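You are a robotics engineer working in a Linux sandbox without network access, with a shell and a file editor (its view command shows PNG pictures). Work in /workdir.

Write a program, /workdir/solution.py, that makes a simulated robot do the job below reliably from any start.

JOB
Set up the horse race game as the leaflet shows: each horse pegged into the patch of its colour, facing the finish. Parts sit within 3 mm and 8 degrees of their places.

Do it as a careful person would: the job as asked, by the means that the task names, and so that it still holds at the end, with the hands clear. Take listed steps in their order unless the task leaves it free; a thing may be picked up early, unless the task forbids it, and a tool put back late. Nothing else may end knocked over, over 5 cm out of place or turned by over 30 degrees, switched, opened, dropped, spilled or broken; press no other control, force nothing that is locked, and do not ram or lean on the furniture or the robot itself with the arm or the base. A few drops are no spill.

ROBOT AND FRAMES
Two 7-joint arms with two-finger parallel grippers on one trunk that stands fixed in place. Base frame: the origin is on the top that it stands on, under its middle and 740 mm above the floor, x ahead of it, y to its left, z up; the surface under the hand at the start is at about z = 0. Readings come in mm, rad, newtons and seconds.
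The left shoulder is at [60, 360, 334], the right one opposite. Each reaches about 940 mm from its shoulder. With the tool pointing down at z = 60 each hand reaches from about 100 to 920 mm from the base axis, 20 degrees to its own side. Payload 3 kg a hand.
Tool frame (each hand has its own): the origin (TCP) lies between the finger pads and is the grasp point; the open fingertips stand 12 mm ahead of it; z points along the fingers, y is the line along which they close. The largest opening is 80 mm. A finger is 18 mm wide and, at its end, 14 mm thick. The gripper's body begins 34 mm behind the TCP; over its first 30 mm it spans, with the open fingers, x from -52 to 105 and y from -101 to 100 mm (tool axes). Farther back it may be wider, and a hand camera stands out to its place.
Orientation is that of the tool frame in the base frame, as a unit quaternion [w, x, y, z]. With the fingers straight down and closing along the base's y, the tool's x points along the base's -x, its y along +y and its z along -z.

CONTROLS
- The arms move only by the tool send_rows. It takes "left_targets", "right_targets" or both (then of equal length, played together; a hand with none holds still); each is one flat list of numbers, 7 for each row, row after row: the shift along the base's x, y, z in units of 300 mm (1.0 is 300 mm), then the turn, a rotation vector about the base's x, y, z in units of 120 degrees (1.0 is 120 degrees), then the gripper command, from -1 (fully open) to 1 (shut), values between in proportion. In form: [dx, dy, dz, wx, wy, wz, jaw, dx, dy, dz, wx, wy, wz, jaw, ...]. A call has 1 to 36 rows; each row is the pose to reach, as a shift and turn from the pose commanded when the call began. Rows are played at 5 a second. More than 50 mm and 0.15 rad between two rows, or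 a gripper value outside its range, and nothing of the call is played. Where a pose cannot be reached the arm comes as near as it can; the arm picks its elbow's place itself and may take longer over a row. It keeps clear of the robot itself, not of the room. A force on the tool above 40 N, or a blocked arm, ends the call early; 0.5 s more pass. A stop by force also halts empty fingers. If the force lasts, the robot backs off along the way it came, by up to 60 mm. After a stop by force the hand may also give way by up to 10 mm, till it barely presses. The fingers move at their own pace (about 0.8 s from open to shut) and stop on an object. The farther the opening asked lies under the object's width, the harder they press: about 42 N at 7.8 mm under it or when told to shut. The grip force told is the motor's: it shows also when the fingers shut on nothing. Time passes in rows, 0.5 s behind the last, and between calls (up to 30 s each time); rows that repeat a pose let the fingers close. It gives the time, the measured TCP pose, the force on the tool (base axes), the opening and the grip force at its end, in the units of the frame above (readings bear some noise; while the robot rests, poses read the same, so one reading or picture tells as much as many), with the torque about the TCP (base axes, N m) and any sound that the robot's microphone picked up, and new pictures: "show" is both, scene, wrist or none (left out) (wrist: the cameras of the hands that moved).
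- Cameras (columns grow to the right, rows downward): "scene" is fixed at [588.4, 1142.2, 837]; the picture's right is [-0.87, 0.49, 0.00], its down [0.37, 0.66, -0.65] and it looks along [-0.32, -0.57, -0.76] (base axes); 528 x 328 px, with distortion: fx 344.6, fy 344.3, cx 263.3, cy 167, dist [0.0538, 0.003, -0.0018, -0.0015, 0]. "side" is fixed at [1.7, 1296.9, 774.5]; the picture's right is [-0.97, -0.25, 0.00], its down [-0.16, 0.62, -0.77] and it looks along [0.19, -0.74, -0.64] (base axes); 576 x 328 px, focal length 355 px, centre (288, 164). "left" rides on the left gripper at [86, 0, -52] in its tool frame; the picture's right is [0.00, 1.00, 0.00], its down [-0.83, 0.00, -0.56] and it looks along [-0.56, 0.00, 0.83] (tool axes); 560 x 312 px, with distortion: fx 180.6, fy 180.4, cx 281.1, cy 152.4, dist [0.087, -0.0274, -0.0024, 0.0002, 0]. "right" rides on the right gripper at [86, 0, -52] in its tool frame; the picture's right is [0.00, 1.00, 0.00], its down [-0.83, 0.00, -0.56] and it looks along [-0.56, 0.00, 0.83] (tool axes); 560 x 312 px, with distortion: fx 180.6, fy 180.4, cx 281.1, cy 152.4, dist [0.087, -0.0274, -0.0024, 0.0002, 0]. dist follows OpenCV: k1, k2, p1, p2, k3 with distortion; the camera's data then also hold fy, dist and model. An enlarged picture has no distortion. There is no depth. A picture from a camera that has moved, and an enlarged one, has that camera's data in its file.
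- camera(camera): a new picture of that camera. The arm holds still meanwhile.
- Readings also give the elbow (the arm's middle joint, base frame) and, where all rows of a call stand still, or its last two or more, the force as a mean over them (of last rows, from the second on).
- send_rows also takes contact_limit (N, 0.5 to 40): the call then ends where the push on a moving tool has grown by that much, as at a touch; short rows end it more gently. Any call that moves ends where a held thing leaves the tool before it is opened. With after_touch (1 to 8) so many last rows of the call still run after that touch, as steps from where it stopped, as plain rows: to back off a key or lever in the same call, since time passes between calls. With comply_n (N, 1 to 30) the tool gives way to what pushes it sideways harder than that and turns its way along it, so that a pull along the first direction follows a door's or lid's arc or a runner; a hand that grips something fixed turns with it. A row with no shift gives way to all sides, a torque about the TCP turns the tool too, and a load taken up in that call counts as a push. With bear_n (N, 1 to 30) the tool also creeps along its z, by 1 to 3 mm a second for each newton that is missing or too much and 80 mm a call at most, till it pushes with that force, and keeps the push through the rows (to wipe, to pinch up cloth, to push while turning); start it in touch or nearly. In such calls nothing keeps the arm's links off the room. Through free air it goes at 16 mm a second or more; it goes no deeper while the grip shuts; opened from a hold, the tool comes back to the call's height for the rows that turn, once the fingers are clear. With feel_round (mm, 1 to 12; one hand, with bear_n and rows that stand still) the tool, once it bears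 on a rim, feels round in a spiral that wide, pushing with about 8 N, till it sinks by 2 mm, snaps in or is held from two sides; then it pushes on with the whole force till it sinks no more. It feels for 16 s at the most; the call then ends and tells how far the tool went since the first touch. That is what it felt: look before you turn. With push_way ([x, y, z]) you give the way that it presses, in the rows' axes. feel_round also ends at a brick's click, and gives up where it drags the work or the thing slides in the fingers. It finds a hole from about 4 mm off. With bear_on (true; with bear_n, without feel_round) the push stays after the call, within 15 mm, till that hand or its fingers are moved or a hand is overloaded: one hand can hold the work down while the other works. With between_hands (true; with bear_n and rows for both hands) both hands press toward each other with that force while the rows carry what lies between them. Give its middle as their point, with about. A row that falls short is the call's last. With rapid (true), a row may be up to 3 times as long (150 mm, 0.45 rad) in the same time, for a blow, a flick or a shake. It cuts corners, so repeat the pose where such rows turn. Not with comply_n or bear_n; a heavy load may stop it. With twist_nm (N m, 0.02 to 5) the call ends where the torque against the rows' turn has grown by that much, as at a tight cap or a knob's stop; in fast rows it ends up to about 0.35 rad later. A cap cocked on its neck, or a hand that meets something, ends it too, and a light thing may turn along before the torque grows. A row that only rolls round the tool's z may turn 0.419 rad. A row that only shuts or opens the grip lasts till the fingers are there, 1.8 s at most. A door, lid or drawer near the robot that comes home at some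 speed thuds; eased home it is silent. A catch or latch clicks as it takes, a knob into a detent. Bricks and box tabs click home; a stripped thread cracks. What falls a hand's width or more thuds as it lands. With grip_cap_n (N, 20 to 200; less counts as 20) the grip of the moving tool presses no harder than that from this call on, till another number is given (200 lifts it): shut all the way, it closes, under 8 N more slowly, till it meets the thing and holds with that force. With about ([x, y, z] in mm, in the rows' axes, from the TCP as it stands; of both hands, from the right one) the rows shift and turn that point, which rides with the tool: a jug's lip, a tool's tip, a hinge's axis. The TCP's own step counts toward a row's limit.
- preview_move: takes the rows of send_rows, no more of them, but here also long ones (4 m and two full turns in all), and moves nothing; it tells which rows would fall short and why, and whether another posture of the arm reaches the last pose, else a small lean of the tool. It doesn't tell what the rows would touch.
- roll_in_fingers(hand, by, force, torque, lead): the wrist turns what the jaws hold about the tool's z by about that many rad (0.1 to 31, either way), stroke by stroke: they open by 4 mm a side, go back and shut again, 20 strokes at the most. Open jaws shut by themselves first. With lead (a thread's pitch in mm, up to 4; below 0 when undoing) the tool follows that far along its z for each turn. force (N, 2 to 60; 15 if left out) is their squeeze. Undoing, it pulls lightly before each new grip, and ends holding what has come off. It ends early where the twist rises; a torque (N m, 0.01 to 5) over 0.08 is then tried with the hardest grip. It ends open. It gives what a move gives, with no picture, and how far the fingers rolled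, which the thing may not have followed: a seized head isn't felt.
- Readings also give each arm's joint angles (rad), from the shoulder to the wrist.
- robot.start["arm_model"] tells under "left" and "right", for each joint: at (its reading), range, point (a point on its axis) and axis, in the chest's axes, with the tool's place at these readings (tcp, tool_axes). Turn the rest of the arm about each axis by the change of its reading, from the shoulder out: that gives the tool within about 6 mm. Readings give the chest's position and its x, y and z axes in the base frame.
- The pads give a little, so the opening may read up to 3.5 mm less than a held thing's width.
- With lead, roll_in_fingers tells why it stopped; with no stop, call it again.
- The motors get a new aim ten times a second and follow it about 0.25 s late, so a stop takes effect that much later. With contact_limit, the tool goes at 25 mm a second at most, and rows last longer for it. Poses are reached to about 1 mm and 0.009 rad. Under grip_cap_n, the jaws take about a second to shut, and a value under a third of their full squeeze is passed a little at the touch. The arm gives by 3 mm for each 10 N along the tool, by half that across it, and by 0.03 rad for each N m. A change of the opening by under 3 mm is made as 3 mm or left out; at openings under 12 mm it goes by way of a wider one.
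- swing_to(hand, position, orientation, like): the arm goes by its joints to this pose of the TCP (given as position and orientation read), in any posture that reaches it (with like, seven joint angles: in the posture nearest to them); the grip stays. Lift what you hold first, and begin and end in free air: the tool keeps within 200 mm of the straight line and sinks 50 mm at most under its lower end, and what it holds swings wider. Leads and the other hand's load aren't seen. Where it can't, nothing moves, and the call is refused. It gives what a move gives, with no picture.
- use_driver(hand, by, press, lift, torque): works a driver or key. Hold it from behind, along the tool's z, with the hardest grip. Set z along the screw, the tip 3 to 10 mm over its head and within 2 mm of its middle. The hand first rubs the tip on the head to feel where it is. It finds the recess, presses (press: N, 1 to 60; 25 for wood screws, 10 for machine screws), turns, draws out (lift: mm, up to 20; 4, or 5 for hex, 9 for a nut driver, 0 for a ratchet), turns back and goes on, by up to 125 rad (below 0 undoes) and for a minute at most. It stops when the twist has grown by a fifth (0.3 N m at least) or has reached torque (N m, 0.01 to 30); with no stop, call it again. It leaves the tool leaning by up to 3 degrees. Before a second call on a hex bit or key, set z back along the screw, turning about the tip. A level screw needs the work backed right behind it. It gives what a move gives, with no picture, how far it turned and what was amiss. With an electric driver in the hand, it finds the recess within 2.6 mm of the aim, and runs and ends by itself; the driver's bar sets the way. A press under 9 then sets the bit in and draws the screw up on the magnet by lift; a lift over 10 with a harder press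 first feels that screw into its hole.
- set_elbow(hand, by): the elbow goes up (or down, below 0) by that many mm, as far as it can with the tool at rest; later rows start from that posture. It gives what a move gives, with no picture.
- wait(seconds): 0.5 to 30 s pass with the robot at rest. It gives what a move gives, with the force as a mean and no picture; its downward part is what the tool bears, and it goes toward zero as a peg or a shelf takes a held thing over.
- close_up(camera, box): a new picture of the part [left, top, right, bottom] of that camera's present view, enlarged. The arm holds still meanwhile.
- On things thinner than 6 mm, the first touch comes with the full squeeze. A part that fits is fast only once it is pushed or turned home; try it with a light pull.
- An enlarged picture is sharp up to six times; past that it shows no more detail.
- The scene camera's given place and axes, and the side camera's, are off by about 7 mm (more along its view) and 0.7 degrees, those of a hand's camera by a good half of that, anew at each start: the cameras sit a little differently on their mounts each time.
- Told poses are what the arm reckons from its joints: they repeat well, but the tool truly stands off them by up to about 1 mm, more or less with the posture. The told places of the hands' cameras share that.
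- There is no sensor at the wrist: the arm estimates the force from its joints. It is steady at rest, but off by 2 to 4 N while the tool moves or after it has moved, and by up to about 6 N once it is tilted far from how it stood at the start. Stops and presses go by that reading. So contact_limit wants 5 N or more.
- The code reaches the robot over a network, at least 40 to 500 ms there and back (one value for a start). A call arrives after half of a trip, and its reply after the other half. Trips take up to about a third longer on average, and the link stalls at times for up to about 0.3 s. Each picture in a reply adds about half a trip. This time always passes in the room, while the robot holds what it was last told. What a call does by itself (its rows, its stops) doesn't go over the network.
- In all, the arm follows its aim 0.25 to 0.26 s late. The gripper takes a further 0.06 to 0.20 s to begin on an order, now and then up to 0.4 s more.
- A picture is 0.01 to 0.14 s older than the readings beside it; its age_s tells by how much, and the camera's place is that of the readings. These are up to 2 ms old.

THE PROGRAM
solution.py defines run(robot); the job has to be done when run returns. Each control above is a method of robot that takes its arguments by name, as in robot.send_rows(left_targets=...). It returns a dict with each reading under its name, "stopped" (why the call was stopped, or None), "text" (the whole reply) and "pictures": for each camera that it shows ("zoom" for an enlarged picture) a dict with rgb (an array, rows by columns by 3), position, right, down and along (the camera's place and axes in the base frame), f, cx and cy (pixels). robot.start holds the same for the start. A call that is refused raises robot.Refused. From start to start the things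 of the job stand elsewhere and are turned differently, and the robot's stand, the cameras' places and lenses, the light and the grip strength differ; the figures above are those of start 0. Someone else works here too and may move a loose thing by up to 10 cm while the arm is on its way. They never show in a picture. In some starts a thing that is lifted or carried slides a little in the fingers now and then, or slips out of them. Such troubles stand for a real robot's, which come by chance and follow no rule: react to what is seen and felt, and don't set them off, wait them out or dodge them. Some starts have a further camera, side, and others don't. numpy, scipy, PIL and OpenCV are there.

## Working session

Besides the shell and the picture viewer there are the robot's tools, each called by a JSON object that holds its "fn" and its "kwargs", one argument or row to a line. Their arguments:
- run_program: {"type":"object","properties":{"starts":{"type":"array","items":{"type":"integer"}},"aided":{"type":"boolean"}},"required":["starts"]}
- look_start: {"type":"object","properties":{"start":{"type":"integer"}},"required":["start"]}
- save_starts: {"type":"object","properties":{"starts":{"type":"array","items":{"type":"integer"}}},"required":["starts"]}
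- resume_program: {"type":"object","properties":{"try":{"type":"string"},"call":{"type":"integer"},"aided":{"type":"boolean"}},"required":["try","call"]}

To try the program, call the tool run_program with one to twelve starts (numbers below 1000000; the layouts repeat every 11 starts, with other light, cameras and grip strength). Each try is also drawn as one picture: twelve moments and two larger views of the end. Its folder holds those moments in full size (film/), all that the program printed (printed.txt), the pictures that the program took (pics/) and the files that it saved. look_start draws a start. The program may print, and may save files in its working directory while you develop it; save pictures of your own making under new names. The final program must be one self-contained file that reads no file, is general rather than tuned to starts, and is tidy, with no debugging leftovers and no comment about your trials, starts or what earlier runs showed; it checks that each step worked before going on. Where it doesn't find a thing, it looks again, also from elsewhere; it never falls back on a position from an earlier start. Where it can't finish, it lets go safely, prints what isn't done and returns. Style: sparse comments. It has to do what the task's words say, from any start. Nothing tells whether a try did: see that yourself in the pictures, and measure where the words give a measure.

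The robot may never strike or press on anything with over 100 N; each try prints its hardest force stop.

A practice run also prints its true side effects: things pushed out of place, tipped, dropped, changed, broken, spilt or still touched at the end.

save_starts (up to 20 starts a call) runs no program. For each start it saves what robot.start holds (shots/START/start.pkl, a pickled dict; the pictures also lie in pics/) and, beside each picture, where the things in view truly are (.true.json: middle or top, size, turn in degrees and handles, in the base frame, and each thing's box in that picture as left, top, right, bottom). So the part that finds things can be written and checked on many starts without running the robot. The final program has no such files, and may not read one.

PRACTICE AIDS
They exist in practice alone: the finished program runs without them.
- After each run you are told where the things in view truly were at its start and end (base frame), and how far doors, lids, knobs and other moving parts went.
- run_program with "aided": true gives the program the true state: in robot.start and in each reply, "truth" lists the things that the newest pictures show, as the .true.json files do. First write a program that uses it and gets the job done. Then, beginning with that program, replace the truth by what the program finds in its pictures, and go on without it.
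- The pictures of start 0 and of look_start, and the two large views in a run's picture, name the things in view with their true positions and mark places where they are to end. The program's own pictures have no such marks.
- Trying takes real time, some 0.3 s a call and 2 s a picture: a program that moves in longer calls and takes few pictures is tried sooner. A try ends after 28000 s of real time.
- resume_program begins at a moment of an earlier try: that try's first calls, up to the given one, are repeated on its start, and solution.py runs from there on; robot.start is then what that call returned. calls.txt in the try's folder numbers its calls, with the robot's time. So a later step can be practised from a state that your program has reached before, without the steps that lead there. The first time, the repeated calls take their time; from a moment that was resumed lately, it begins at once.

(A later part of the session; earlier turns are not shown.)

```bash
cd /workdir && sed -n '/=== *cup/,$p' runs/049_start1547/log.txt | grep -v -E "=== |seat .* True True|tour" | head -90 | cut -c1-210; grep -n -E "passed its limit|limit|STOPPED" runs/049_start1547/log.txt | cut -c1-200
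```

```text
 511  897.0  507  plan cup [516. 103.  25.] 0.2 [r c0.1 tilt0 roll0 at[-0.  0. 32.] w26+14] [r c0.1 tilt0 roll0 at[-0.  0. 32.] w26+7]
 511  897.0  507   pick
 518  915.4  508     fit inspect cup 0.72 [-0.7  3.  -0.   0.   0.  -0. ] yaw -0.0 tilt 0.0 
 520  919.9  508    closed True 24.8 25.6
 522  921.1  508     gauge 0.76 0.76 0.76 0.76 0.77 0.76 0.76 0.76 n8 0.77  [-0.1 -0.3 -0.3] [0.  0.1 0. ] tilt 0.2 
 522  921.1  508  plan cup [514.8 105.2  85.1] 0.1 [r c0.1 tilt0 roll0 at[-0.  0. 32.] w26+7]
 522  921.1  508   place
 526  925.4  508     gauge 0.68 0.69 0.69 0.69 0.69 0.68 0.70 0.68 n8 0.70  [-0.5 -0.3  0.1] [-0.   0.3 -0. ] tilt 0.2 
 526  925.4  508     fit aim board 0.72 [-0.3  1.8 -0.3  0.1  0.1 -0.1] yaw -90.4 tilt 0.1 
 528  928.2  509     gauge 0.71 0.71 0.70 0.71 0.70 0.70 0.70 0.71 n8 0.71  [-0.6 -0.5  0. ] [0.2 0.2 0. ] tilt 0.4 
 528  928.2  509     fit aim board 0.71 [ 0.2  0.3 -0.2  0.1  0.1  0. ] yaw -90.3 tilt 0.1 
 529  930.9  509    rows r 7 [353.4 221.9  53.6] F [-1.1 -1.2  4.6] w 24.8  the force on the tool changed by as much as was a
 530  930.9  509     gauge 0.78 0.78 n2 0.78  [-0.4 -0.2 -0.2] [-0.1  0.1  0. ] tilt 0.4 
 530  930.9  509    INSERT True 0.1 [-0.3  0.5  0. ]
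 533  933.2  509 REVIEW
 536  935.7  509     fit review board 0.64 [-0.4 -1.6 -0.  -0.  -0.   0.1] yaw -90.2 tilt 0.0 
 536  935.7  517  plan post [434.4 142.3  52. ] 0.2 [r c0.1 tilt0 roll-0 at[-0.  0. 57.] w14+14] [r c0.1 tilt0 roll0 at[-0.  0. 57.] w14+7]
 536  935.7  517   pick
 540  946.5  517     fit inspect post 0.41 [-2.6  1.1 -0.2  0.  -0.   0. ] yaw -109.5 tilt 0.3 
 540  946.5  517     fit inspect post 0.37 [-1.2  1.3  0.  -0.   0.  -0. ] yaw 0.0 tilt 0.0 
 540  946.5  517 HUNT post
 555  957.3  519     seat post False False 0.15 0.17 
 555  957.3  519     seat post False False 0.08 0.11 
 555  957.3  523    search post [(0.57, 431, 146, 48), (0.55, 507, 220, 8), (0.54, 507, 218, 8), (0.19, 467, 131, 8), (0.19, 468, 141, 8)]
 555  957.3  553    tumbled post [(0.2, 470, 279, 28, 94), (0.2, 470, 277, 28, 94), (0.2, 470, 278, 28, 94), (0.19, 374, 192, 22, 91)]
 555  957.3  553 stock; missing ['post'] True
 590 1023.9  558     seat post False False 0.14 0.15 
 590 1023.9  558     seat post False False 0.17 0.21 
 590 1023.9  562    search post [(0.57, 431, 146, 48), (0.36, 323, -9, 8), (0.35, 348, -9, 8), (0.33, 349, -9, 8), (0.32, 320, -9, 8)]
 590 1023.9  591    tumbled post [(0.18, 371, 192, 22, 92), (0.18, 358, 192, 22, 90), (0.18, 378, 190, 26, 96), (0.18, 375, 192, 22, 91)]
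 590 1023.9  591 stock; missing ['post'] True
 644 1099.5  598     seat post False False 0.14 0.13 
 644 1099.5  599     seat post False False 0.12 0.15 
 644 1099.5  603    search post [(0.57, 431, 146, 48), (0.31, 329, -37, 8), (0.3, 348, -37, 8), (0.29, 317, -36, 8), (0.27, 349, -35, 8)]
 644 1099.5  632    tumbled post [(0.34, 270, -40, 10, 88), (0.33, 274, -40, 12, 90), (0.31, 290, -46, 32, 149), (0.3, 284, -47, 31, 153)]
 644 1099.5  632 stock; missing ['post'] True
 644 1099.5  632 HALT in pick the post was not found
 644 1099.5  641  plan post [429.9  94.8  54.3] 0.4 [r c0.2 tilt15 roll-1 at[ 0.  0. 57.] w14+14] [r c0.2 tilt15 roll0 at[ 0.  0. 57.] w14+7]
 644 1099.5  641   pick
 650 1138.1  641     fit inspect post 0.57 [-1.4  6.1  0.5  0.1  0.2 -0. ] yaw 105.4 tilt 0.7 
 652 1142.5  641    closed True 13.7 14
 654 1143.7  642     gauge 0.65 0.69 0.39 0.43 0.69 0.69 0.69 0.69 n8 0.69  [ 0.1 -0.3 -2.3] [-0.   0.2  0. ] tilt 1.0 
 654 1143.7  642  plan post [428.1  99.6 117.3] 0.2 [r c0.2 tilt15 roll-0 at[ 0.  0. 55.] w15+7]
 654 1143.7  642   place
 657 1146.2  642     gauge 0.64 0.67 0.67 0.44 0.67 0.67 0.67 0.67 n8 0.67  [ 0.1 -0.3 -2.3] [-0.1  0.3  0. ] tilt 0.3 
 657 1146.2  642     fit aim board 0.66 [ 0.2 -0.1 -0.2  0.1 -0.1 -0. ] yaw -90.4 tilt 0.1 
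 659 1150.0  642     gauge 0.61 0.67 0.67 0.42 0.67 0.67 0.67 0.67 n8 0.67  [ 0.1 -0.4 -2.3] [ 0.1  0.4 -0. ] tilt 0.4 
 659 1150.0  642     fit aim board 0.66 [-0.1  0.3 -0.1  0.  -0.   0. ] yaw -90.3 tilt 0.1 
 660 1152.7  642    rows r 7 [213.5 266.1  75.8] F [-1.7 -1.3  4.2] w 13.7  the force on the tool changed by as much as was a
 661 1152.7  643     gauge 0.69 0.69 n2 0.69  [-0.2 -0.4 -2.2] [ 0.   0.1 -0. ] tilt 0.7 
 661 1152.7  643    INSERT True -0.8 [-0.4  0.9 -0.9]
 664 1155.6  643 REVIEW
 669 1157.5  643     fit review board 0.65 [ 0.5 -1.4 -0.   0.  -0.   0. ] yaw -90.3 tilt 0.0 
 669 1157.5  645 HUNT post
 702 1187.7  649     seat post False False 0.17 0.19 
 702 1187.7  650    search post [(0.73, 437, 142, 48), (0.48, 476, 138, 8), (0.45, 462, 140, 8)]
 702 1187.7  665    tumbled post [(0.83, 462, 140, 46, 30), (0.83, 464, 140, 44, 30), (0.82, 461, 140, 48, 30), (0.8, 433, 142, 56, 1)]
 702 1187.7  665 stock; missing [] True
 702 1187.7  665  found post [462.3 140.4  46.1] tilt 30 1 
 702 1187.7  668  plan post [462.3 140.4  46.1] 0.4 [l c0.3 tilt16 roll-5 at[ 0.  0. 57.] w14+14] [l c0.1 tilt15 roll0 at[ 0.  0. 57.] w14+7]
 702 1187.7  668   pick
 706 1216.5  668     fit inspect post 0.29 [-0.6  3.3 -0.   0.  -0.   4. ] yaw -38.0 tilt 30.0 
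 706 1216.5  668     fit inspect post 0.33 [-0.8  4.6 -0.   0.   0.   5.2] yaw 55.4 tilt 36.0 
 706 1216.5  668 HUNT post
 718 1229.7  670     seat post False False 0.13 0.14 
 718 1229.7  673    search post [(0.73, 431, 143, 48), (0.32, 313, -59, 8), (0.27, 414, 158, 8), (0.26, 415, 158, 8), (0.24, 314, -65, 8)]
 718 1229.7  701    tumbled post [(0.91, 431, 143, 58, 0), (0.9, 431, 143, 58, 0), (0.9, 431, 143, 58, 0), (0.9, 431, 143, 58, 0)]
 718 1229.7  701 stock; missing [] True
 718 1229.7  701  found post [430.7 143.   58.3] tilt 0 0 
 718 1229.7  707  plan post [430.7 143.   58.3] 0.2 [r c0.1 tilt0 roll-0 at[-0.  0. 57.] w14+14] [r c0.1 tilt0 roll0 at[-0.  0. 57.] w14+7]
 718 1229.7  707   pick
 725 1273.0  708     fit inspect post 0.69 [ 0.3  2.5 -0.3  0.1 -0.1  0. ] yaw 77.3 tilt 0.2 
 727 1277.4  708    closed True 13.7 14
 729 1278.6  708     gauge 0.66 0.67 0.67 0.67 0.67 0.67 0.67 0.67 n8 0.67  [-0.3 -0.5  0.6] [0.2 0.1 0. ] tilt 0.4 
 729 1278.6  708  plan post [431.6 144.7 116.8] 0.1 [r c0.1 tilt0 roll0 at[-0.  0. 58.] w15+7]
 729 1278.6  708   place
 732 1280.7  708     gauge 0.61 0.62 0.62 0.62 0.62 0.62 0.62 0.62 n8 0.62  [-0.2 -0.4  0.6] [ 0.   0.1 -0. ] tilt 0.3 
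 732 1280.7  708     fit aim board 0.72 [-0.3 -1.5  0.1  0.   0.  -0. ] yaw -90.3 tilt 0.0 
 734 1283.6  709     gauge 0.64 0.64 0.65 0.64 0.65 0.64 0.65 0.64 n8 0.65  [-0.1 -0.1  0.5] [-0.2  0.1 -0. ] tilt 0.5 
 734 1283.6  709     fit aim board 0.76 [-0.2  0.   0.  -0.  -0.   0. ] yaw -90.3 tilt 0.0 
 735 1286.3  709    rows r 7 [458.4 262.5  78.7] F [-1.7 -1.6  3.9] w 13.7  the force on the tool changed by as much as was a
 736 1286.3  709     gauge 0.69 0.69 n2 0.69  [-0.8  0.2  0.7] [-0.5 -0.3  0. ] tilt 0.2 
 736 1286.3  709    INSERT True -0.9 [ 0.1  0.2 -0.9]
 739 1288.6  710  plan beam [334.7  -7.9  13. ] 1.1 [r c0.1 tilt0 roll0 at[-55.   0.  18.] w16+14] [r c0.1 tilt0 roll0 at[-55.   0.  18.] w16+7]
 739 1288.6  710   pick
 744 1296.0  710     fit inspect beam 0.88 [-1.   4.7 -0.5  0.   0.  -0.3] yaw 0.2 tilt 0.0 
 746 1300.2  710    closed True 15.9 16
 748 1301.4  711     gauge 0.79 0.79 0.79 0.79 0.79 0.80 0.79 0.80 n8 0.80  [ 0.3 -0.4  0.7] [ 0.4 -0.2 -0.2] tilt 0.6 
 748 1301.4  711  plan beam [333.   -3.7  71.1] 0.1 [r c0.1 tilt0 roll0 at[-55.   0.  20.] w17+7]
 748 1301.4  711   place
207: 368  576.2  377    rows l 7 [316.9 448.   46.8] F [0.4 0.  1.2] w 61.0  the force on the tool passed its limit at 44 N (t
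```

```bash
cd /workdir && ls runs/049_start1549; cat runs/049_start1549/printed.txt | sort | uniq -c; grep -v -E "seat .* True True|tour|stock;" runs/049_start1549/log.txt | head -100 | cut -c1-190
```

```text
log.txt
pics
printed.txt
rec.pkl
snap.pkl
solution.py
      2 Setback: the black horse was not found
      2 Setback: the blue horse was not found
      8 Setback: the fence was not found
      2 Setback: the left arm has no way there
      2 Setback: the orange horse was not found
      2 Setback: the purple horse was not found
      2 Setback: the red horse was not found
     10 Setback: the right arm has no way there
      2 Setback: the yellow horse was not found
   1    0.0    5    search board [(0.98, 331, 448, 11), (0.98, 331, 448, 11), (0.57, 331, 449, 11), (0.54, 340, 650, 11), (0.5, 343, 444, 11)]
   1    0.0    5 glimpse 0.98 (array([330.7, 448.5]), -93)
  11   19.2    9    search board [(0.94, 340, 481, 13), (0.63, 342, 479, 11), (0.49, 340, 482, 12), (0.41, 335, 392, 12), (0.31, 353, 464, 11)]
  11   19.2    9 board [339.7 480.8  22. ] -92.7
  18   35.5   12 align left True [-1.1 -0.5  6.3 -0.1  0.   0.2] [339.4 478.   22.1] -92.7
  31   63.6   16 align right True [ 0.6 -2.   3.1  0.4  0.2 -0.1] [339.1 477.9  22.2] -92.7
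  72  100.3   21    search leaflet [(0.72, 536, 483, 44), (0.72, 536, 483, 44), (0.72, 536, 483, 44), (0.72, 536, 483, 44), (0.34, 568, 494, 44)]
  72  100.3   22    search block [(1.22, 325, 780, 10), (1.22, 325, 780, 10), (1.22, 325, 780, 10), (0.81, 342, 762, 10), (0.71, 340, 180, 10)]
  72  100.3   23    search block [(1.1, 325, 202, 10), (1.1, 325, 202, 10), (1.1, 325, 202, 10), (0.78, 310, 758, 10), (0.67, 365, 813, 10)]
  72  100.3   30    search beam [(1.07, 389, 88, 13), (0.68, 389, 81, 8), (0.56, 307, 84, 13), (0.48, 389, 95, 13), (0.43, 389, 91, 8)]
  72  100.3   33    search post [(0.93, 415, 250, 58), (0.61, 415, 250, 68), (0.52, 376, 91, 8), (0.51, 391, 92, 8), (0.35, 128, 482, 8)]
  72  100.3   34    search cup [(0.92, 119, 228, 25), (0.58, 121, 229, 25), (0.52, 112, 224, 12), (0.48, 99, 217, 12), (0.44, 370, 609, 34)]
  72  100.3   53    search fence [(1.03, 360, 202, 30), (1.03, 360, 202, 30), (0.98, 270, 202, 30), (0.96, 269, 202, 30), (0.86, 225, 202, 30)]
  72  100.3   54    search purple horse [(1.13, 93, 645, 25), (1.12, 93, 645, 25), (0.88, 93, 644, 25), (0.88, 93, 644, 25)]
  72  100.3   60    search orange horse [(1.06, 466, 714, 25), (1.0, 466, 714, 25), (0.66, 458, 737, 25), (0.61, 459, 737, 25), (0.44, 470, 704, 23)]
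  72  100.3   66    search black horse [(1.03, 554, 812, 25), (0.82, 554, 812, 25), (0.54, 429, 41, 25), (0.53, 214, -42, 25), (0.51, 430, 34, 25)]
  72  100.3   69    search red horse [(1.09, 150, 493, 25), (0.85, 150, 493, 25), (0.68, 154, 491, 25), (0.65, 154, 490, 25)]
  72  100.3   69    search blue horse [(1.15, 302, 939, 25), (0.94, 304, 943, 25), (0.5, 301, 933, 23), (0.48, 301, 933, 23)]
  72  100.3   72    search yellow horse [(1.1, 130, 827, 25), (0.82, 130, 828, 25), (0.71, 131, 826, 25), (0.67, 130, 828, 25), (0.37, 131, 228, 25)]
 116  164.3   83    search post [(0.88, 415, 202, 58), (0.38, 486, 97, 8), (0.37, 401, 93, 8), (0.36, 376, 92, 8), (0.33, 471, 97, 8)]
 116  164.3   83 ===  yellow horse [-132.   18.    0.]
 116  164.3   84  plan yellow horse [129.6 827.5  24.7] 0.1 [l c0.1 tilt0 roll0 at[-0. -0. 22.] w10+14] [l c0.0 tilt0 roll0 at[-0. -0. 22.] w10+7]
 116  164.3   84   pick
 120  177.9   84     fit inspect horse 0.71 [ 1.2 -0.2  0.1  0.1  0.   0. ] yaw -157.0 tilt 0.1 
 122  182.6   84    closed True 10.0 10
 124  183.8   85     gauge 0.76 0.76 0.76 0.56 0.76 0.77 0.76 0.76 n8 0.77  [0.  0.2 0.1] [-0.2  0.1 -0. ] tilt 0.3 
 124  183.8   85  plan yellow horse [130.6 827.2  84.4] 0.0 [l c0.0 tilt0 roll-0 at[ 0.  0. 22.] w11+7]
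 124  183.8   85   place
 127  187.8   85     gauge 0.64 0.65 0.65 0.65 0.65 0.65 0.65 0.65 n8 0.65  [ 0.2 -0.   0.1] [ 0.1  0.1 -0.1] tilt 0.2 
 127  187.8   85     fit aim board 0.84 [ 0.4  0.3  0.3 -0.1  0.   0. ] yaw -92.7 tilt 0.1 
 129  191.1   86     gauge 0.62 0.64 0.64 0.64 0.64 0.63 0.64 0.64 n8 0.64  [ 0.4  0.1 -0. ] [-0.2  0.1  0. ] tilt 0.2 
 129  191.1   86     fit aim board 0.84 [ 0.1  0.1  0.2 -0.1  0.  -0. ] yaw -92.7 tilt 0.1 
 130  193.3   86    rows l 7 [363.5 610.5  53.3] F [-0.9  0.8  1.3] w 10.0  the force on the tool changed by as much as was a
 131  199.5   86    rows l 2 [362.9 609.7  43.9] F [1.3 2.4 1.4] w 10.0  it sank and bears again, or is held from two side
 132  199.5   86     gauge 0.80 0.54 0.62 0.69 0.75 0.65 0.60 n7 0.80  [ 0.3  0.1 -0.4] [ 0.1  0.1 -0. ] tilt 0.5 
 132  199.5   86    INSERT True -0.0 [-0.1 -0.5 -0.2]
 135  203.0   86 ===  blue horse [-68.  54.   0.]
 135  203.0   87  plan blue horse [301.6 938.8  24.6] 0.1 [l c0.1 tilt0 roll0 at[-0. -0. 22.] w10+14] [l c0.0 tilt0 roll0 at[-0. -0. 22.] w10+7]
 135  203.0   87   pick
 139  207.0   87     fit inspect horse 0.70 [0.5 0.6 0.1 0.1 0.1 0.2] yaw -118.7 tilt 0.2 
 141  211.7   87    closed True 10.0 10
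 143  213.0   87     gauge 0.77 0.77 0.77 0.77 0.77 0.77 0.77 0.77 n8 0.77  [-0.  -0.  -0.1] [ 0.2  0.2 -0. ] tilt 0.2 
 143  213.0   87  plan blue horse [301.3 939.7  84.4] 0.0 [l c0.0 tilt0 roll0 at[ 0.  0. 22.] w11+7]
 143  213.0   87   place
 146  216.1   87     gauge 0.66 0.66 0.66 0.66 0.66 0.66 0.66 0.66 n8 0.66  [ 0.1 -0.1 -0.1] [0.3 0.3 0. ] tilt 0.1 
 146  216.1   87     fit aim board 0.84 [ 0.1 -0.1  0.1 -0.1  0.   0. ] yaw -92.7 tilt 0.1 
 148  219.3   88     gauge 0.67 0.67 0.67 0.67 0.67 0.67 0.67 0.67 n8 0.67  [ 0.3 -0.1 -0.2] [0.2 0.3 0. ] tilt 0.4 
 148  219.3   88     fit aim board 0.84 [-0.1 -0.   0.4 -0.1  0.   0. ] yaw -92.7 tilt 0.1 
 149  222.1   88    rows l 7 [396.2 544.7  44.1] F [0.5 0.2 1.1] w 10.0  the force on the tool changed by as much as was a
 150  222.1   88     gauge 0.78 0.53 0.61 0.65 0.75 0.64 0.56 n7 0.78  [ 0.2  0.1 -0.2] [0.  0.2 0. ] tilt 0.4 
 150  222.1   88    INSERT True 0.7 [0.4 0.4 0.6]
 153  224.8   88 ===  red horse [-132.   90.    0.]
 153  224.8   89  plan red horse [150.2 493.2  24.7] 5.4 [l c2.3 tilt45 roll0 at[ 3.  0. 25.] w10+14] [l c2.8 tilt45 roll0 at[ 3.  0. 25.] w10+7]
 153  224.8   89   pick
 158  231.9   89     fit inspect horse 0.69 [ 0.9  0.2  0.1 -0.1 -0.1  0.4] yaw 53.0 tilt 0.1 
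 160  236.5   89    closed True 10.0 10
 162  237.7   89     gauge 0.80 0.82 0.82 0.65 0.76 0.82 0.75 0.82 n8 0.82  [0.5 0.2 0. ] [-0.2 -0.1 -0.3] tilt 0.2 
 162  237.7   89  plan red horse [150.5 493.5  83.8] 2.9 [l c2.9 tilt45 roll-0 at[ 4. -0. 25.] w11+7]
 162  237.7   89   place
 166  242.1   90     gauge 0.79 0.80 0.79 0.80 0.79 0.80 0.71 0.81 n8 0.81  [ 0.8  0.3 -0.2] [-0.2 -0.1 -0.3] tilt 0.3 
 166  242.1   90     fit aim board 0.82 [ 0.2 -0.4 -0.2  0.   0.   0.1] yaw -92.6 tilt 0.0 
 168  245.3   90     gauge 0.76 0.78 0.76 0.78 0.77 0.67 0.73 0.78 n8 0.78  [ 0.9  0.3 -0.2] [-0.2 -0.1 -0.3] tilt 0.2 
 168  245.3   90     fit aim board 0.80 [-0.1 -0.3  0.   0.   0.1 -0. ] yaw -92.6 tilt 0.1 
 169  247.9   90    rows l 7 [434.5 601.6  46.5] F [1.6 1.5 3.9] w 10.0  the force on the tool changed by as much as was a
 170  247.9   91     gauge 0.77 0.68 0.74 0.78 0.78 0.76 0.74 n7 0.78  [ 0.8  0.3 -0.3] [-0.2 -0.1 -0.4] tilt 0.2 
 170  247.9   91    INSERT True 0.5 [ 0.1 -0.1  0.5]
 173  250.7   91 ===  black horse [-68. -90.   0.]
 173  250.7   91  plan black horse [554.2 811.9  24.7] 2.2 [l c0.2 tilt15 roll-0 at[-0. -0. 22.] w10+14] [l c2.0 tilt15 roll0 at[-0. -0. 22.] w10+7]
 173  250.7   91   pick
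 180  264.5   93     fit inspect horse 0.69 [-0.3 -0.1  0.  -0.   0.   0. ] yaw 54.2 tilt 0.0 
 182  269.2   93    closed True 10.0 10
 184  270.4   94     gauge 0.71 0.71 0.70 0.71 0.71 0.71 0.69 0.70 n8 0.71  [ 0.2  0.2 -0.7] [-0.2 -0.2 -0.1] tilt 0.3 
 184  270.4   94  plan black horse [552.4 811.9  85.3] 2.0 [l c2.0 tilt15 roll-0 at[-0.  0. 22.] w11+7]
 184  270.4   94   place
 186  274.1   94   REFUSED swing_to left [253.  550.1 103.8] it found no way there; nothing moved
 190  279.1   94     gauge 0.68 0.70 0.70 0.70 0.70 0.69 0.70 0.69 n8 0.70  [ 0.1  0.1 -0.8] [-0.1 -0.3 -0.2] tilt 0.1 
 190  279.1   94     fit aim board 0.81 [ 0.4  0.8  0.1 -0.  -0.1 -0.2] yaw -92.8 tilt 0.1 
 192  282.3   95     gauge 0.69 0.70 0.70 0.70 0.70 0.69 0.70 0.69 n8 0.70  [ 0.5  0.1 -0.9] [ 0.  -0.2 -0.2] tilt 0.2 
 192  282.3   95     fit aim board 0.79 [-0.1  0.   0.2 -0.1 -0.1  0. ] yaw -92.8 tilt 0.1 
 193  284.5   95    rows l 7 [252.4 552.1  53. ] F [-0.6  0.3  1.5] w 10.0  the force on the tool changed by as much as was a
 194  290.2   95    rows l 2 [252.7 551.4  43.9] F [-0.1  0.3  2.8] w 10.0  it sank and bears again, or is held from two side
 195  290.2   95     gauge 0.68 0.37 0.42 0.66 0.61 0.64 0.61 n7 0.68  [ 0. -0. -1.] [ 0.2 -0.3  0.1] tilt 0.1 
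 195  290.2   95    INSERT True 0.3 [ 0.1 -0.6  0.3]
 198  293.5   95 ===  orange horse [-132.  -54.    0.]
 198  293.5   96  plan orange horse [465.8 714.3  24.7] 1.8 [l c0.3 tilt15 roll0 at[ 0.  0. 22.] w10+14] [l c1.5 tilt15 roll0 at[ 0.  0. 22.] w10+7]
 198  293.5   96   pick
 202  300.1   96     fit inspect horse 0.72 [ 0.6  0.5  0.5  0.  -0.1  1.3] yaw 110.9 tilt 0.1 
 202  300.1   96     fit inspect horse 0.58 [ 0.6  0.5  0.1 -0.   0.   1.5] yaw -69.2 tilt 0.0 
 204  304.8   96    closed True 10.0 10
 206  306.0   96     gauge 0.80 0.80 0.80 0.76 0.76 0.80 0.80 0.80 n8 0.80  [ 0.1  0.1 -0.2] [-0.1 -0.1 -0.1] tilt 0.2 
 206  306.0   96  plan orange horse [464.4 715.1  85. ] 1.5 [l c1.5 tilt15 roll-0 at[ 0. -0. 22.] w11+7]
 206  306.0   96   place
 210  314.9   97     gauge 0.75 0.76 0.74 0.75 0.75 0.69 0.68 0.68 n8 0.76  [ 0.   0.1 -0. ] [-0.1 -0.1 -0.1] tilt 0.3 
 210  314.9   97     fit aim board 0.75 [-0.7 -0.  -0.4  0.1  0.1  0. ] yaw -92.8 tilt 0.2 
 212  318.4   97     gauge 0.75 0.75 0.68 0.74 0.73 0.75 0.66 0.70 n8 0.75  [-0.1  0.1  0. ] [-0.1 -0.  -0.1] tilt 0.2 
 212  318.4   97     fit aim board 0.71 [ 0.2 -0.5 -0.4  0.1  0.   0. ] yaw -92.7 tilt 0.2 
 213  321.3   97    rows l 7 [291.  611.9  44.2] F [0.4 0.  2. ] w 10.0  the force on the tool changed by as much as was a
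 214  321.3   98     gauge 0.77 0.42 0.53 0.67 0.74 0.70 0.40 n7 0.77  [ 0.1  0.2 -0.3] [-0.3 -0.2 -0.1] tilt 0.2 
 214  321.3   98    INSERT True -0.0 [ 0.2 -0.2 -0.2]
 217  324.1   98 ===  purple horse [-68. -18.   0.]
```

```bash
cd /workdir && grep -v -E "seat .* True True|tour|stock;|gauge|fit aim" runs/049_start1549/log.txt | sed -n '/=== *purple/,$p' | head -110 | cut -c1-170
```

```text
 217  324.1   98 ===  purple horse [-68. -18.   0.]
 217  324.1   98  plan purple horse [ 92.9 644.6  24.7] 3.0 [l c0.5 tilt30 roll0 at[ 0. -0. 25.] w62+14] [l c1.0 tilt30 roll0 at[ 0. -0. 25.] w62+7]
 217  324.1   98   pick
 222  332.1   99     fit inspect horse 0.81 [ 1.  -0.7  0.1  0.   0.1 -0.1] yaw -2.6 tilt 0.1 
 224  337.3   99    closed True 61.4 62
 226  338.6   99  plan purple horse [ 93.2 643.3  85.4] 1.0 [l c1.0 tilt30 roll-0 at[-0.  0. 25.] w62+7]
 226  338.6   99   place
 233  348.2  100    rows l 7 [323.7 547.9  47.4] F [-1.2  1.   1.4] w 61.5  the force on the tool changed by as much as was a
 234  348.2  102    INSERT True -0.1 [-0.1  0.2 -0.1]
 237  352.9  102 REVIEW
 240  355.8  103     fit review board 0.81 [-0.3 -0.   0.   0.  -0.   0.1] yaw -92.7 tilt 0.0 
 240  355.8  104 ===  yellow horse [-132.   18.    0.]
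 240  355.8  104 ===  blue horse [-68.  54.   0.]
 240  355.8  104 ===  red horse [-132.   90.    0.]
 240  355.8  104 ===  black horse [-68. -90.   0.]
 240  355.8  104 ===  orange horse [-132.  -54.    0.]
 240  355.8  104 ===  purple horse [-68. -18.   0.]
 240  355.8  104 ===  fence [-104.  122.    0.]
 240  355.8  110  plan fence [359.7 201.9  30. ] 5.4 [l c1.6 tilt15 roll0 at[25.  0. 29.] w8+14] [l c3.2 tilt17 roll8 at[25.  0. 29.] w8+7]
 240  355.8  110   pick
 245  372.5  110     fit inspect fence 0.71 [ 0.7 -0.1 -0.   0.  -0.   0. ] yaw -90.0 tilt 0.0 
 247  377.0  110    closed True 7.5 8
 249  378.2  111  plan fence [358.9 201.8  89.9] 3.2 [l c3.2 tilt17 roll8 at[26.  0. 29.] w8+7]
 249  378.2  111   place
 250  378.2  111   REFUSED swing_to left [453.1 357.  289.3] it found no way there; nothing moved
 253  382.6  112   REFUSED swing_to left [427.5 339.6 157.1] it found no way there; nothing moved
 256  385.3  112   REFUSED swing_to left [460.8 551.  110.8] it found no way there; nothing moved
 263  393.4  113    rows l 7 [460.  549.6  59.6] F [ 1.4 -0.4  0.6] w 7.5  the force on the tool changed by as much as was a
 264  396.5  113    rows l 2 [460.4 550.1  52.3] F [1.2 0.2 2.3] w 7.5  it sank and bears again, or is held from two side
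 265  396.5  113    INSERT True 1.9 [ 0.7 -0.3  1.7]
 268  399.3  113 ===  fence [ 24. 122.   0.]
 268  399.3  119  plan fence [564.1 182.3  20. ] 2.3 [l c0.0 tilt0 roll-0 at[-24.   0.  30.] w8+14] [l c1.6 tilt4 roll-4 at[-24.   0.  30.] w8+7]
 268  399.3  119   pick
 273  412.3  119     fit inspect fence 0.72 [ 2.7 -2.9 -0.   0.  -0.  -3.3] yaw 38.9 tilt 0.0 
 275  416.8  120    closed True 7.3 8
 277  418.0  120  plan fence [565.5 180.2  80.4] 1.7 [l c1.7 tilt5 roll5 at[-24.  -0.  30.] w8+7]
 277  418.0  120   place
 284  433.0  122    rows l 7 [458.4 472.1  52. ] F [0.7 0.3 2.6] w 7.3  the force on the tool changed by as much as was a
 285  433.0  122    INSERT True 0.3 [ 0.2 -0.1  0.2]
 288  436.0  123 ===  fence [-104. -122.    0.]
 288  436.0  124  plan fence [224.6 201.9  30. ] 4.1 [l c2.2 tilt45 roll-0 at[27.  0. 28.] w8+14] [l c1.3 tilt45 roll0 at[27.  0. 28.] w8+7]
 288  436.0  124   pick
 293  444.1  124     fit inspect fence 0.78 [ 0.8  0.2  0.1 -0.  -0.   0.2] yaw -89.8 tilt 0.0 
 295  448.6  124    closed True 7.9 8
 297  449.9  125  plan fence [223.9 201.9  89.6] 1.3 [l c1.3 tilt45 roll0 at[27.  0. 28.] w9+7]
 297  449.9  125   place
 304  461.6  126    rows l 7 [224.  616.4  59.2] F [-0.1  0.7  1.7] w 7.9  the force on the tool changed by as much as was a
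 305  473.6  126    rows l 2 [220.1 614.9  49.6] F [2.1 0.2 2.5] w 8.1  it sank and bears again, or is held from two side
 306  473.6  127    INSERT True 0.2 [-3.1 -1.2 -0.3]
 309  476.7  127 ===  fence [  24. -122.    0.]
 309  476.7  135  plan fence [269.7 201.9  30. ] 7.7 [l c2.1 tilt30 roll-0 at[26.  0. 29.] w8+14] [l c5.0 tilt30 roll-4 at[26.  0. 29.] w8+7]
 309  476.7  135   pick
 314  491.7  135     fit inspect fence 0.72 [ 0.8 -0.   0.1  0.  -0.   0.1] yaw -90.0 tilt 0.0 
 314  491.7  136     fit inspect fence 0.22 [-4.1  1.9  0.2 -0.  -0.  -0.4] yaw -90.5 tilt 0.0 
 316  496.5  136    closed True 7.5 8
 318  497.7  137  plan fence [269.9 202.2  89.2] 5.0 [l c5.0 tilt30 roll-4 at[27.  0. 29.] w8+7]
 318  497.7  137   place
 319  497.7  137   REFUSED swing_to left [337.8 536.3 262.3] it found no way there; nothing moved
 322  505.3  137   REFUSED swing_to left [215.8 487.  111.3] it found no way there; nothing moved
 326  509.0  137   REFUSED swing_to left [215.8 487.  111.3] it found no way there; nothing moved
 328  509.0  137   REFUSED swing_to left [216.7 417.4 154. ] it found no way there; nothing moved
 331  511.4  138   REFUSED swing_to left [257.1 514.5 127.9] it found no way there; nothing moved
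 339  522.7  139    rows l 7 [214.  486.7  51. ] F [0.8 1.1 0.9] w 7.5  the force on the tool changed by as much as was a
 340  522.7  139    INSERT True 0.7 [-0.3 -0.   0.6]
 343  525.5  139 ===  cup [158.  18.   0.]
 343  525.5  142  plan cup [118.6 228.1  25. ] 1.4 [r c0.8 tilt30 roll-0 at[-0.  0. 32.] w26+14] [r c0.6 tilt30 roll0 at[-0.  0. 32.] w26+7]
 343  525.5  142   pick
 352  542.8  144     fit inspect cup 0.06 [ 3.7 -1.   0.  -0.   0.   0. ] yaw 0.0 tilt 0.0 
 352  542.8  144 HUNT cup
 369  567.6  146     seat cup False False 0.00 0.00 
 369  567.6  147    search cup [(0.73, 4, 182, 12), (0.73, 4, 182, 12), (0.49, 3, 185, 12), (0.38, 8, 198, 12)]
 369  567.6  160    tumbled cup [(0.64, 4, 182, 12, 88), (0.64, 4, 182, 13, 89), (0.64, 4, 182, 13, 90), (0.63, 4, 182, 12, 89)]
 369  567.6  160  found cup [  3.9 181.9  11.7] tilt 87 0 
 369  567.6  163  plan cup [  3.9 181.9  11.7] 11.7 [l c4.6 tilt33 roll-0 at[ 7.  0. -2.] w22+14] <meet [297. 400. 187.] w26> [r c0.3 tilt15 roll0 at[-0.  0. 32.] w26+7]
 369  567.6  163   pick
 372  592.7  184 HALT in pick the left arm has no way there
 372  592.7  187  plan cup [  3.9 181.9  11.7] 14.3 [l c7.4 tilt33 roll0 at[-7.  0. -2.] w22+14] <meet [297. 400. 187.] w26> [r c0.2 tilt15 roll0 at[-0.  0. 32.] w26+7]
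 372  592.7  187   pick
 373  616.9  211 HALT in pick the left arm has no way there
 373  616.9  218  plan cup [  3.9 181.9  11.7] NO WAY
 373  616.9  218 MAKE ROOM cup [  3.9 181.9  11.7]
 373  616.9  219   hindrance []
 373  616.9  288 SHOVE cup [  3.9 181.9  11.7] right tilt 30 [ 18.4 190.4  39.7] [ 95.3 -54.9   0. ]
 380  659.3  292     fit inspect cup 0.66 [ 0.4 -0.4 -0.2  0.  -0.  -2.3] yaw 112.0 tilt 87.0 
 382  664.5  292    rows r 6 [ 18.9 191.1  39.6] F [-0.7  0.4  0.5] w 0.0  the force on the tool changed by as much as was a
 384  670.9  292   shoved to [ 99.3 126.1  11.7] 
 384  670.9  292 HUNT cup
 392  680.3  293     seat cup False False 0.00 0.00 
 392  680.3  293    search cup [(0.78, 7, 174, 12), (0.7, 9, 171, 12), (0.62, 17, 179, 12), (0.54, 5, 178, 12)]
 392  680.3  301    tumbled cup [(0.69, 7, 174, 12, 88), (0.69, 7, 174, 12, 89), (0.69, 7, 174, 12, 88), (0.69, 7, 174, 12, 89)]
 392  680.3  301  found cup [  7.5 174.   11.7] tilt 87 1 
 392  680.3  304  plan cup [  7.5 174.   11.7] 13.1 [r c4.0 tilt12 roll0 at[8. 0. 4.] w22+14] <meet [300. 372. 177.] w26> [l c1.4 tilt45 roll0 at[ 3.  0. 35.] w26+7]
 392  680.3  304   pick
 397  704.7  310   REFUSED swing_to right [ -2.6 169.2  79.4] it found no way there; nothing moved
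 400  707.6  310 HALT in pick the right arm has no way there
 400  707.6  318  plan cup [  7.5 174.   11.7] NO WAY
 400  707.6  318 MAKE ROOM cup [  7.5 174.   11.7]
 400  707.6  319   hindrance []
 400  707.6  388 SHOVE cup [  7.5 174.   11.7] right tilt 15 [-31.7 184.4  26.9] [138.6 -57.2   0. ]
 401  739.1  390 HALT in make_room the right arm has no way there
 401  739.1  393  plan cup [  7.5 174.   11.7] 13.1 [r c4.0 tilt12 roll0 at[8. 0. 4.] w22+14] <meet [300. 372. 177.] w26> [l c1.4 tilt45 roll0 at[ 3.  0. 35.] w26+7]
 401  739.1  393   pick
 404  748.4  394   REFUSED swing_to right [ -2.6 169.2  79.4] it found no way there; nothing moved
 407  751.3  394 HALT in pick the right arm has no way there
 407  751.3  402  plan cup [  7.5 174.   11.7] NO WAY
 407  751.3  402 MAKE ROOM cup [  7.5 174.   11.7]
 407  751.3  403   hindrance []
 407  751.3  481 SHOVE cup [  7.5 174.   11.7] right tilt 15 [-31.7 184.4  26.9] [138.6 -57.2   0. ]
 408  782.7  483 HALT in make_room the right arm has no way there
 408  782.7  490  plan cup [  7.5 174.   11.7] NO WAY
```

```bash
cd /workdir && head -3 runs/048_start1439/calls.txt | cut -c1-200; grep -n -E " (512\.|515\.|518\.|521\.)" runs/048_start1439/calls.txt | cut -c1-160; cat dev/rec.py; ls dev | tr '\n' ' '
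```

```text
1 0.2 s close_up
2 5.7 s send_rows
3 6.8 s send_rows
283:283 512.7 s send_rows
284:284 512.9 s close_up
285:285 515.8 s send_rows
286:286 518.7 s swing_to
287:287 521.2 s swing_to
288:288 521.4 s preview_move
289:289 521.6 s close_up
import sys,glob,json,time,pickle,os
ORDER='a_geometry b_shapes b2_models c_kinematics d_vision d2_matching g_finding e_motion f_cell h_planning i_survey j_job'.split()
LIBS=ORDER
exec(open('/workdir/dev/lib.py').read())
def records(run):
    f=open(glob.glob(f'/workdir/runs/{run}*/rec.pkl')[0],'rb'); o=[]
    try:
        while True: o.append(pickle.load(f))
    except (EOFError,pickle.UnpicklingError): pass
    return o
def decode(r):
    return dict(r,pictures={c:dict(p,rgb=cv2.imdecode(np.frombuffer(p['rgb'],np.uint8),1)) for c,p in r['pictures'].items()})
class Fake:
    Refused=Exception
    def __init__(s,start): s.start=start
O.pkl base.py boardfit.py both.sh c1.py c2.py cache data.py dragtest.py drops.py drops2.py e1.py e2.py e3.py e4.py e5.py e6.py e7.py e8.py e9.py ed.py g.png g1.png g1.py g2.png g2.py g3.png grid.py judge.py kin.py l1.py lib.py listtruth.py m010.pkl m1.py m2.py m3.py m_left.png m_scene.png mk.sh mont.py n1.py n2.py n3.py n4.py n5.py p1.py p2.py p3.py p4.py p5.py p6.py p7.py probe.py probe2.py probe3.py probe4.py probe5.py r1.py r2.py r3.py r4.py r5.py r6.py r7.py r8.py r9.py rec.py replay.out replay.py rp1.py s1.py s10.py s11.py s2.py s3.py s4.py s5.py s6.py s7.py s8.py s9.py samples show.py snap.py snapcode.py st.py t1.py t2.py t3.py t4.py t5.py t6.py t_kin.py u1.py u2.py u3.py u4.py u5.py u6.py util.py v1.py v2.py w1.py w2.py w3.py w4.py w5.py w6.py world.py wrap.py x1.py x2.py x3.py x4.py x5.py x6.py x7.py x8.py x9.py y1.py y2.py y3.py y4.py 
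```

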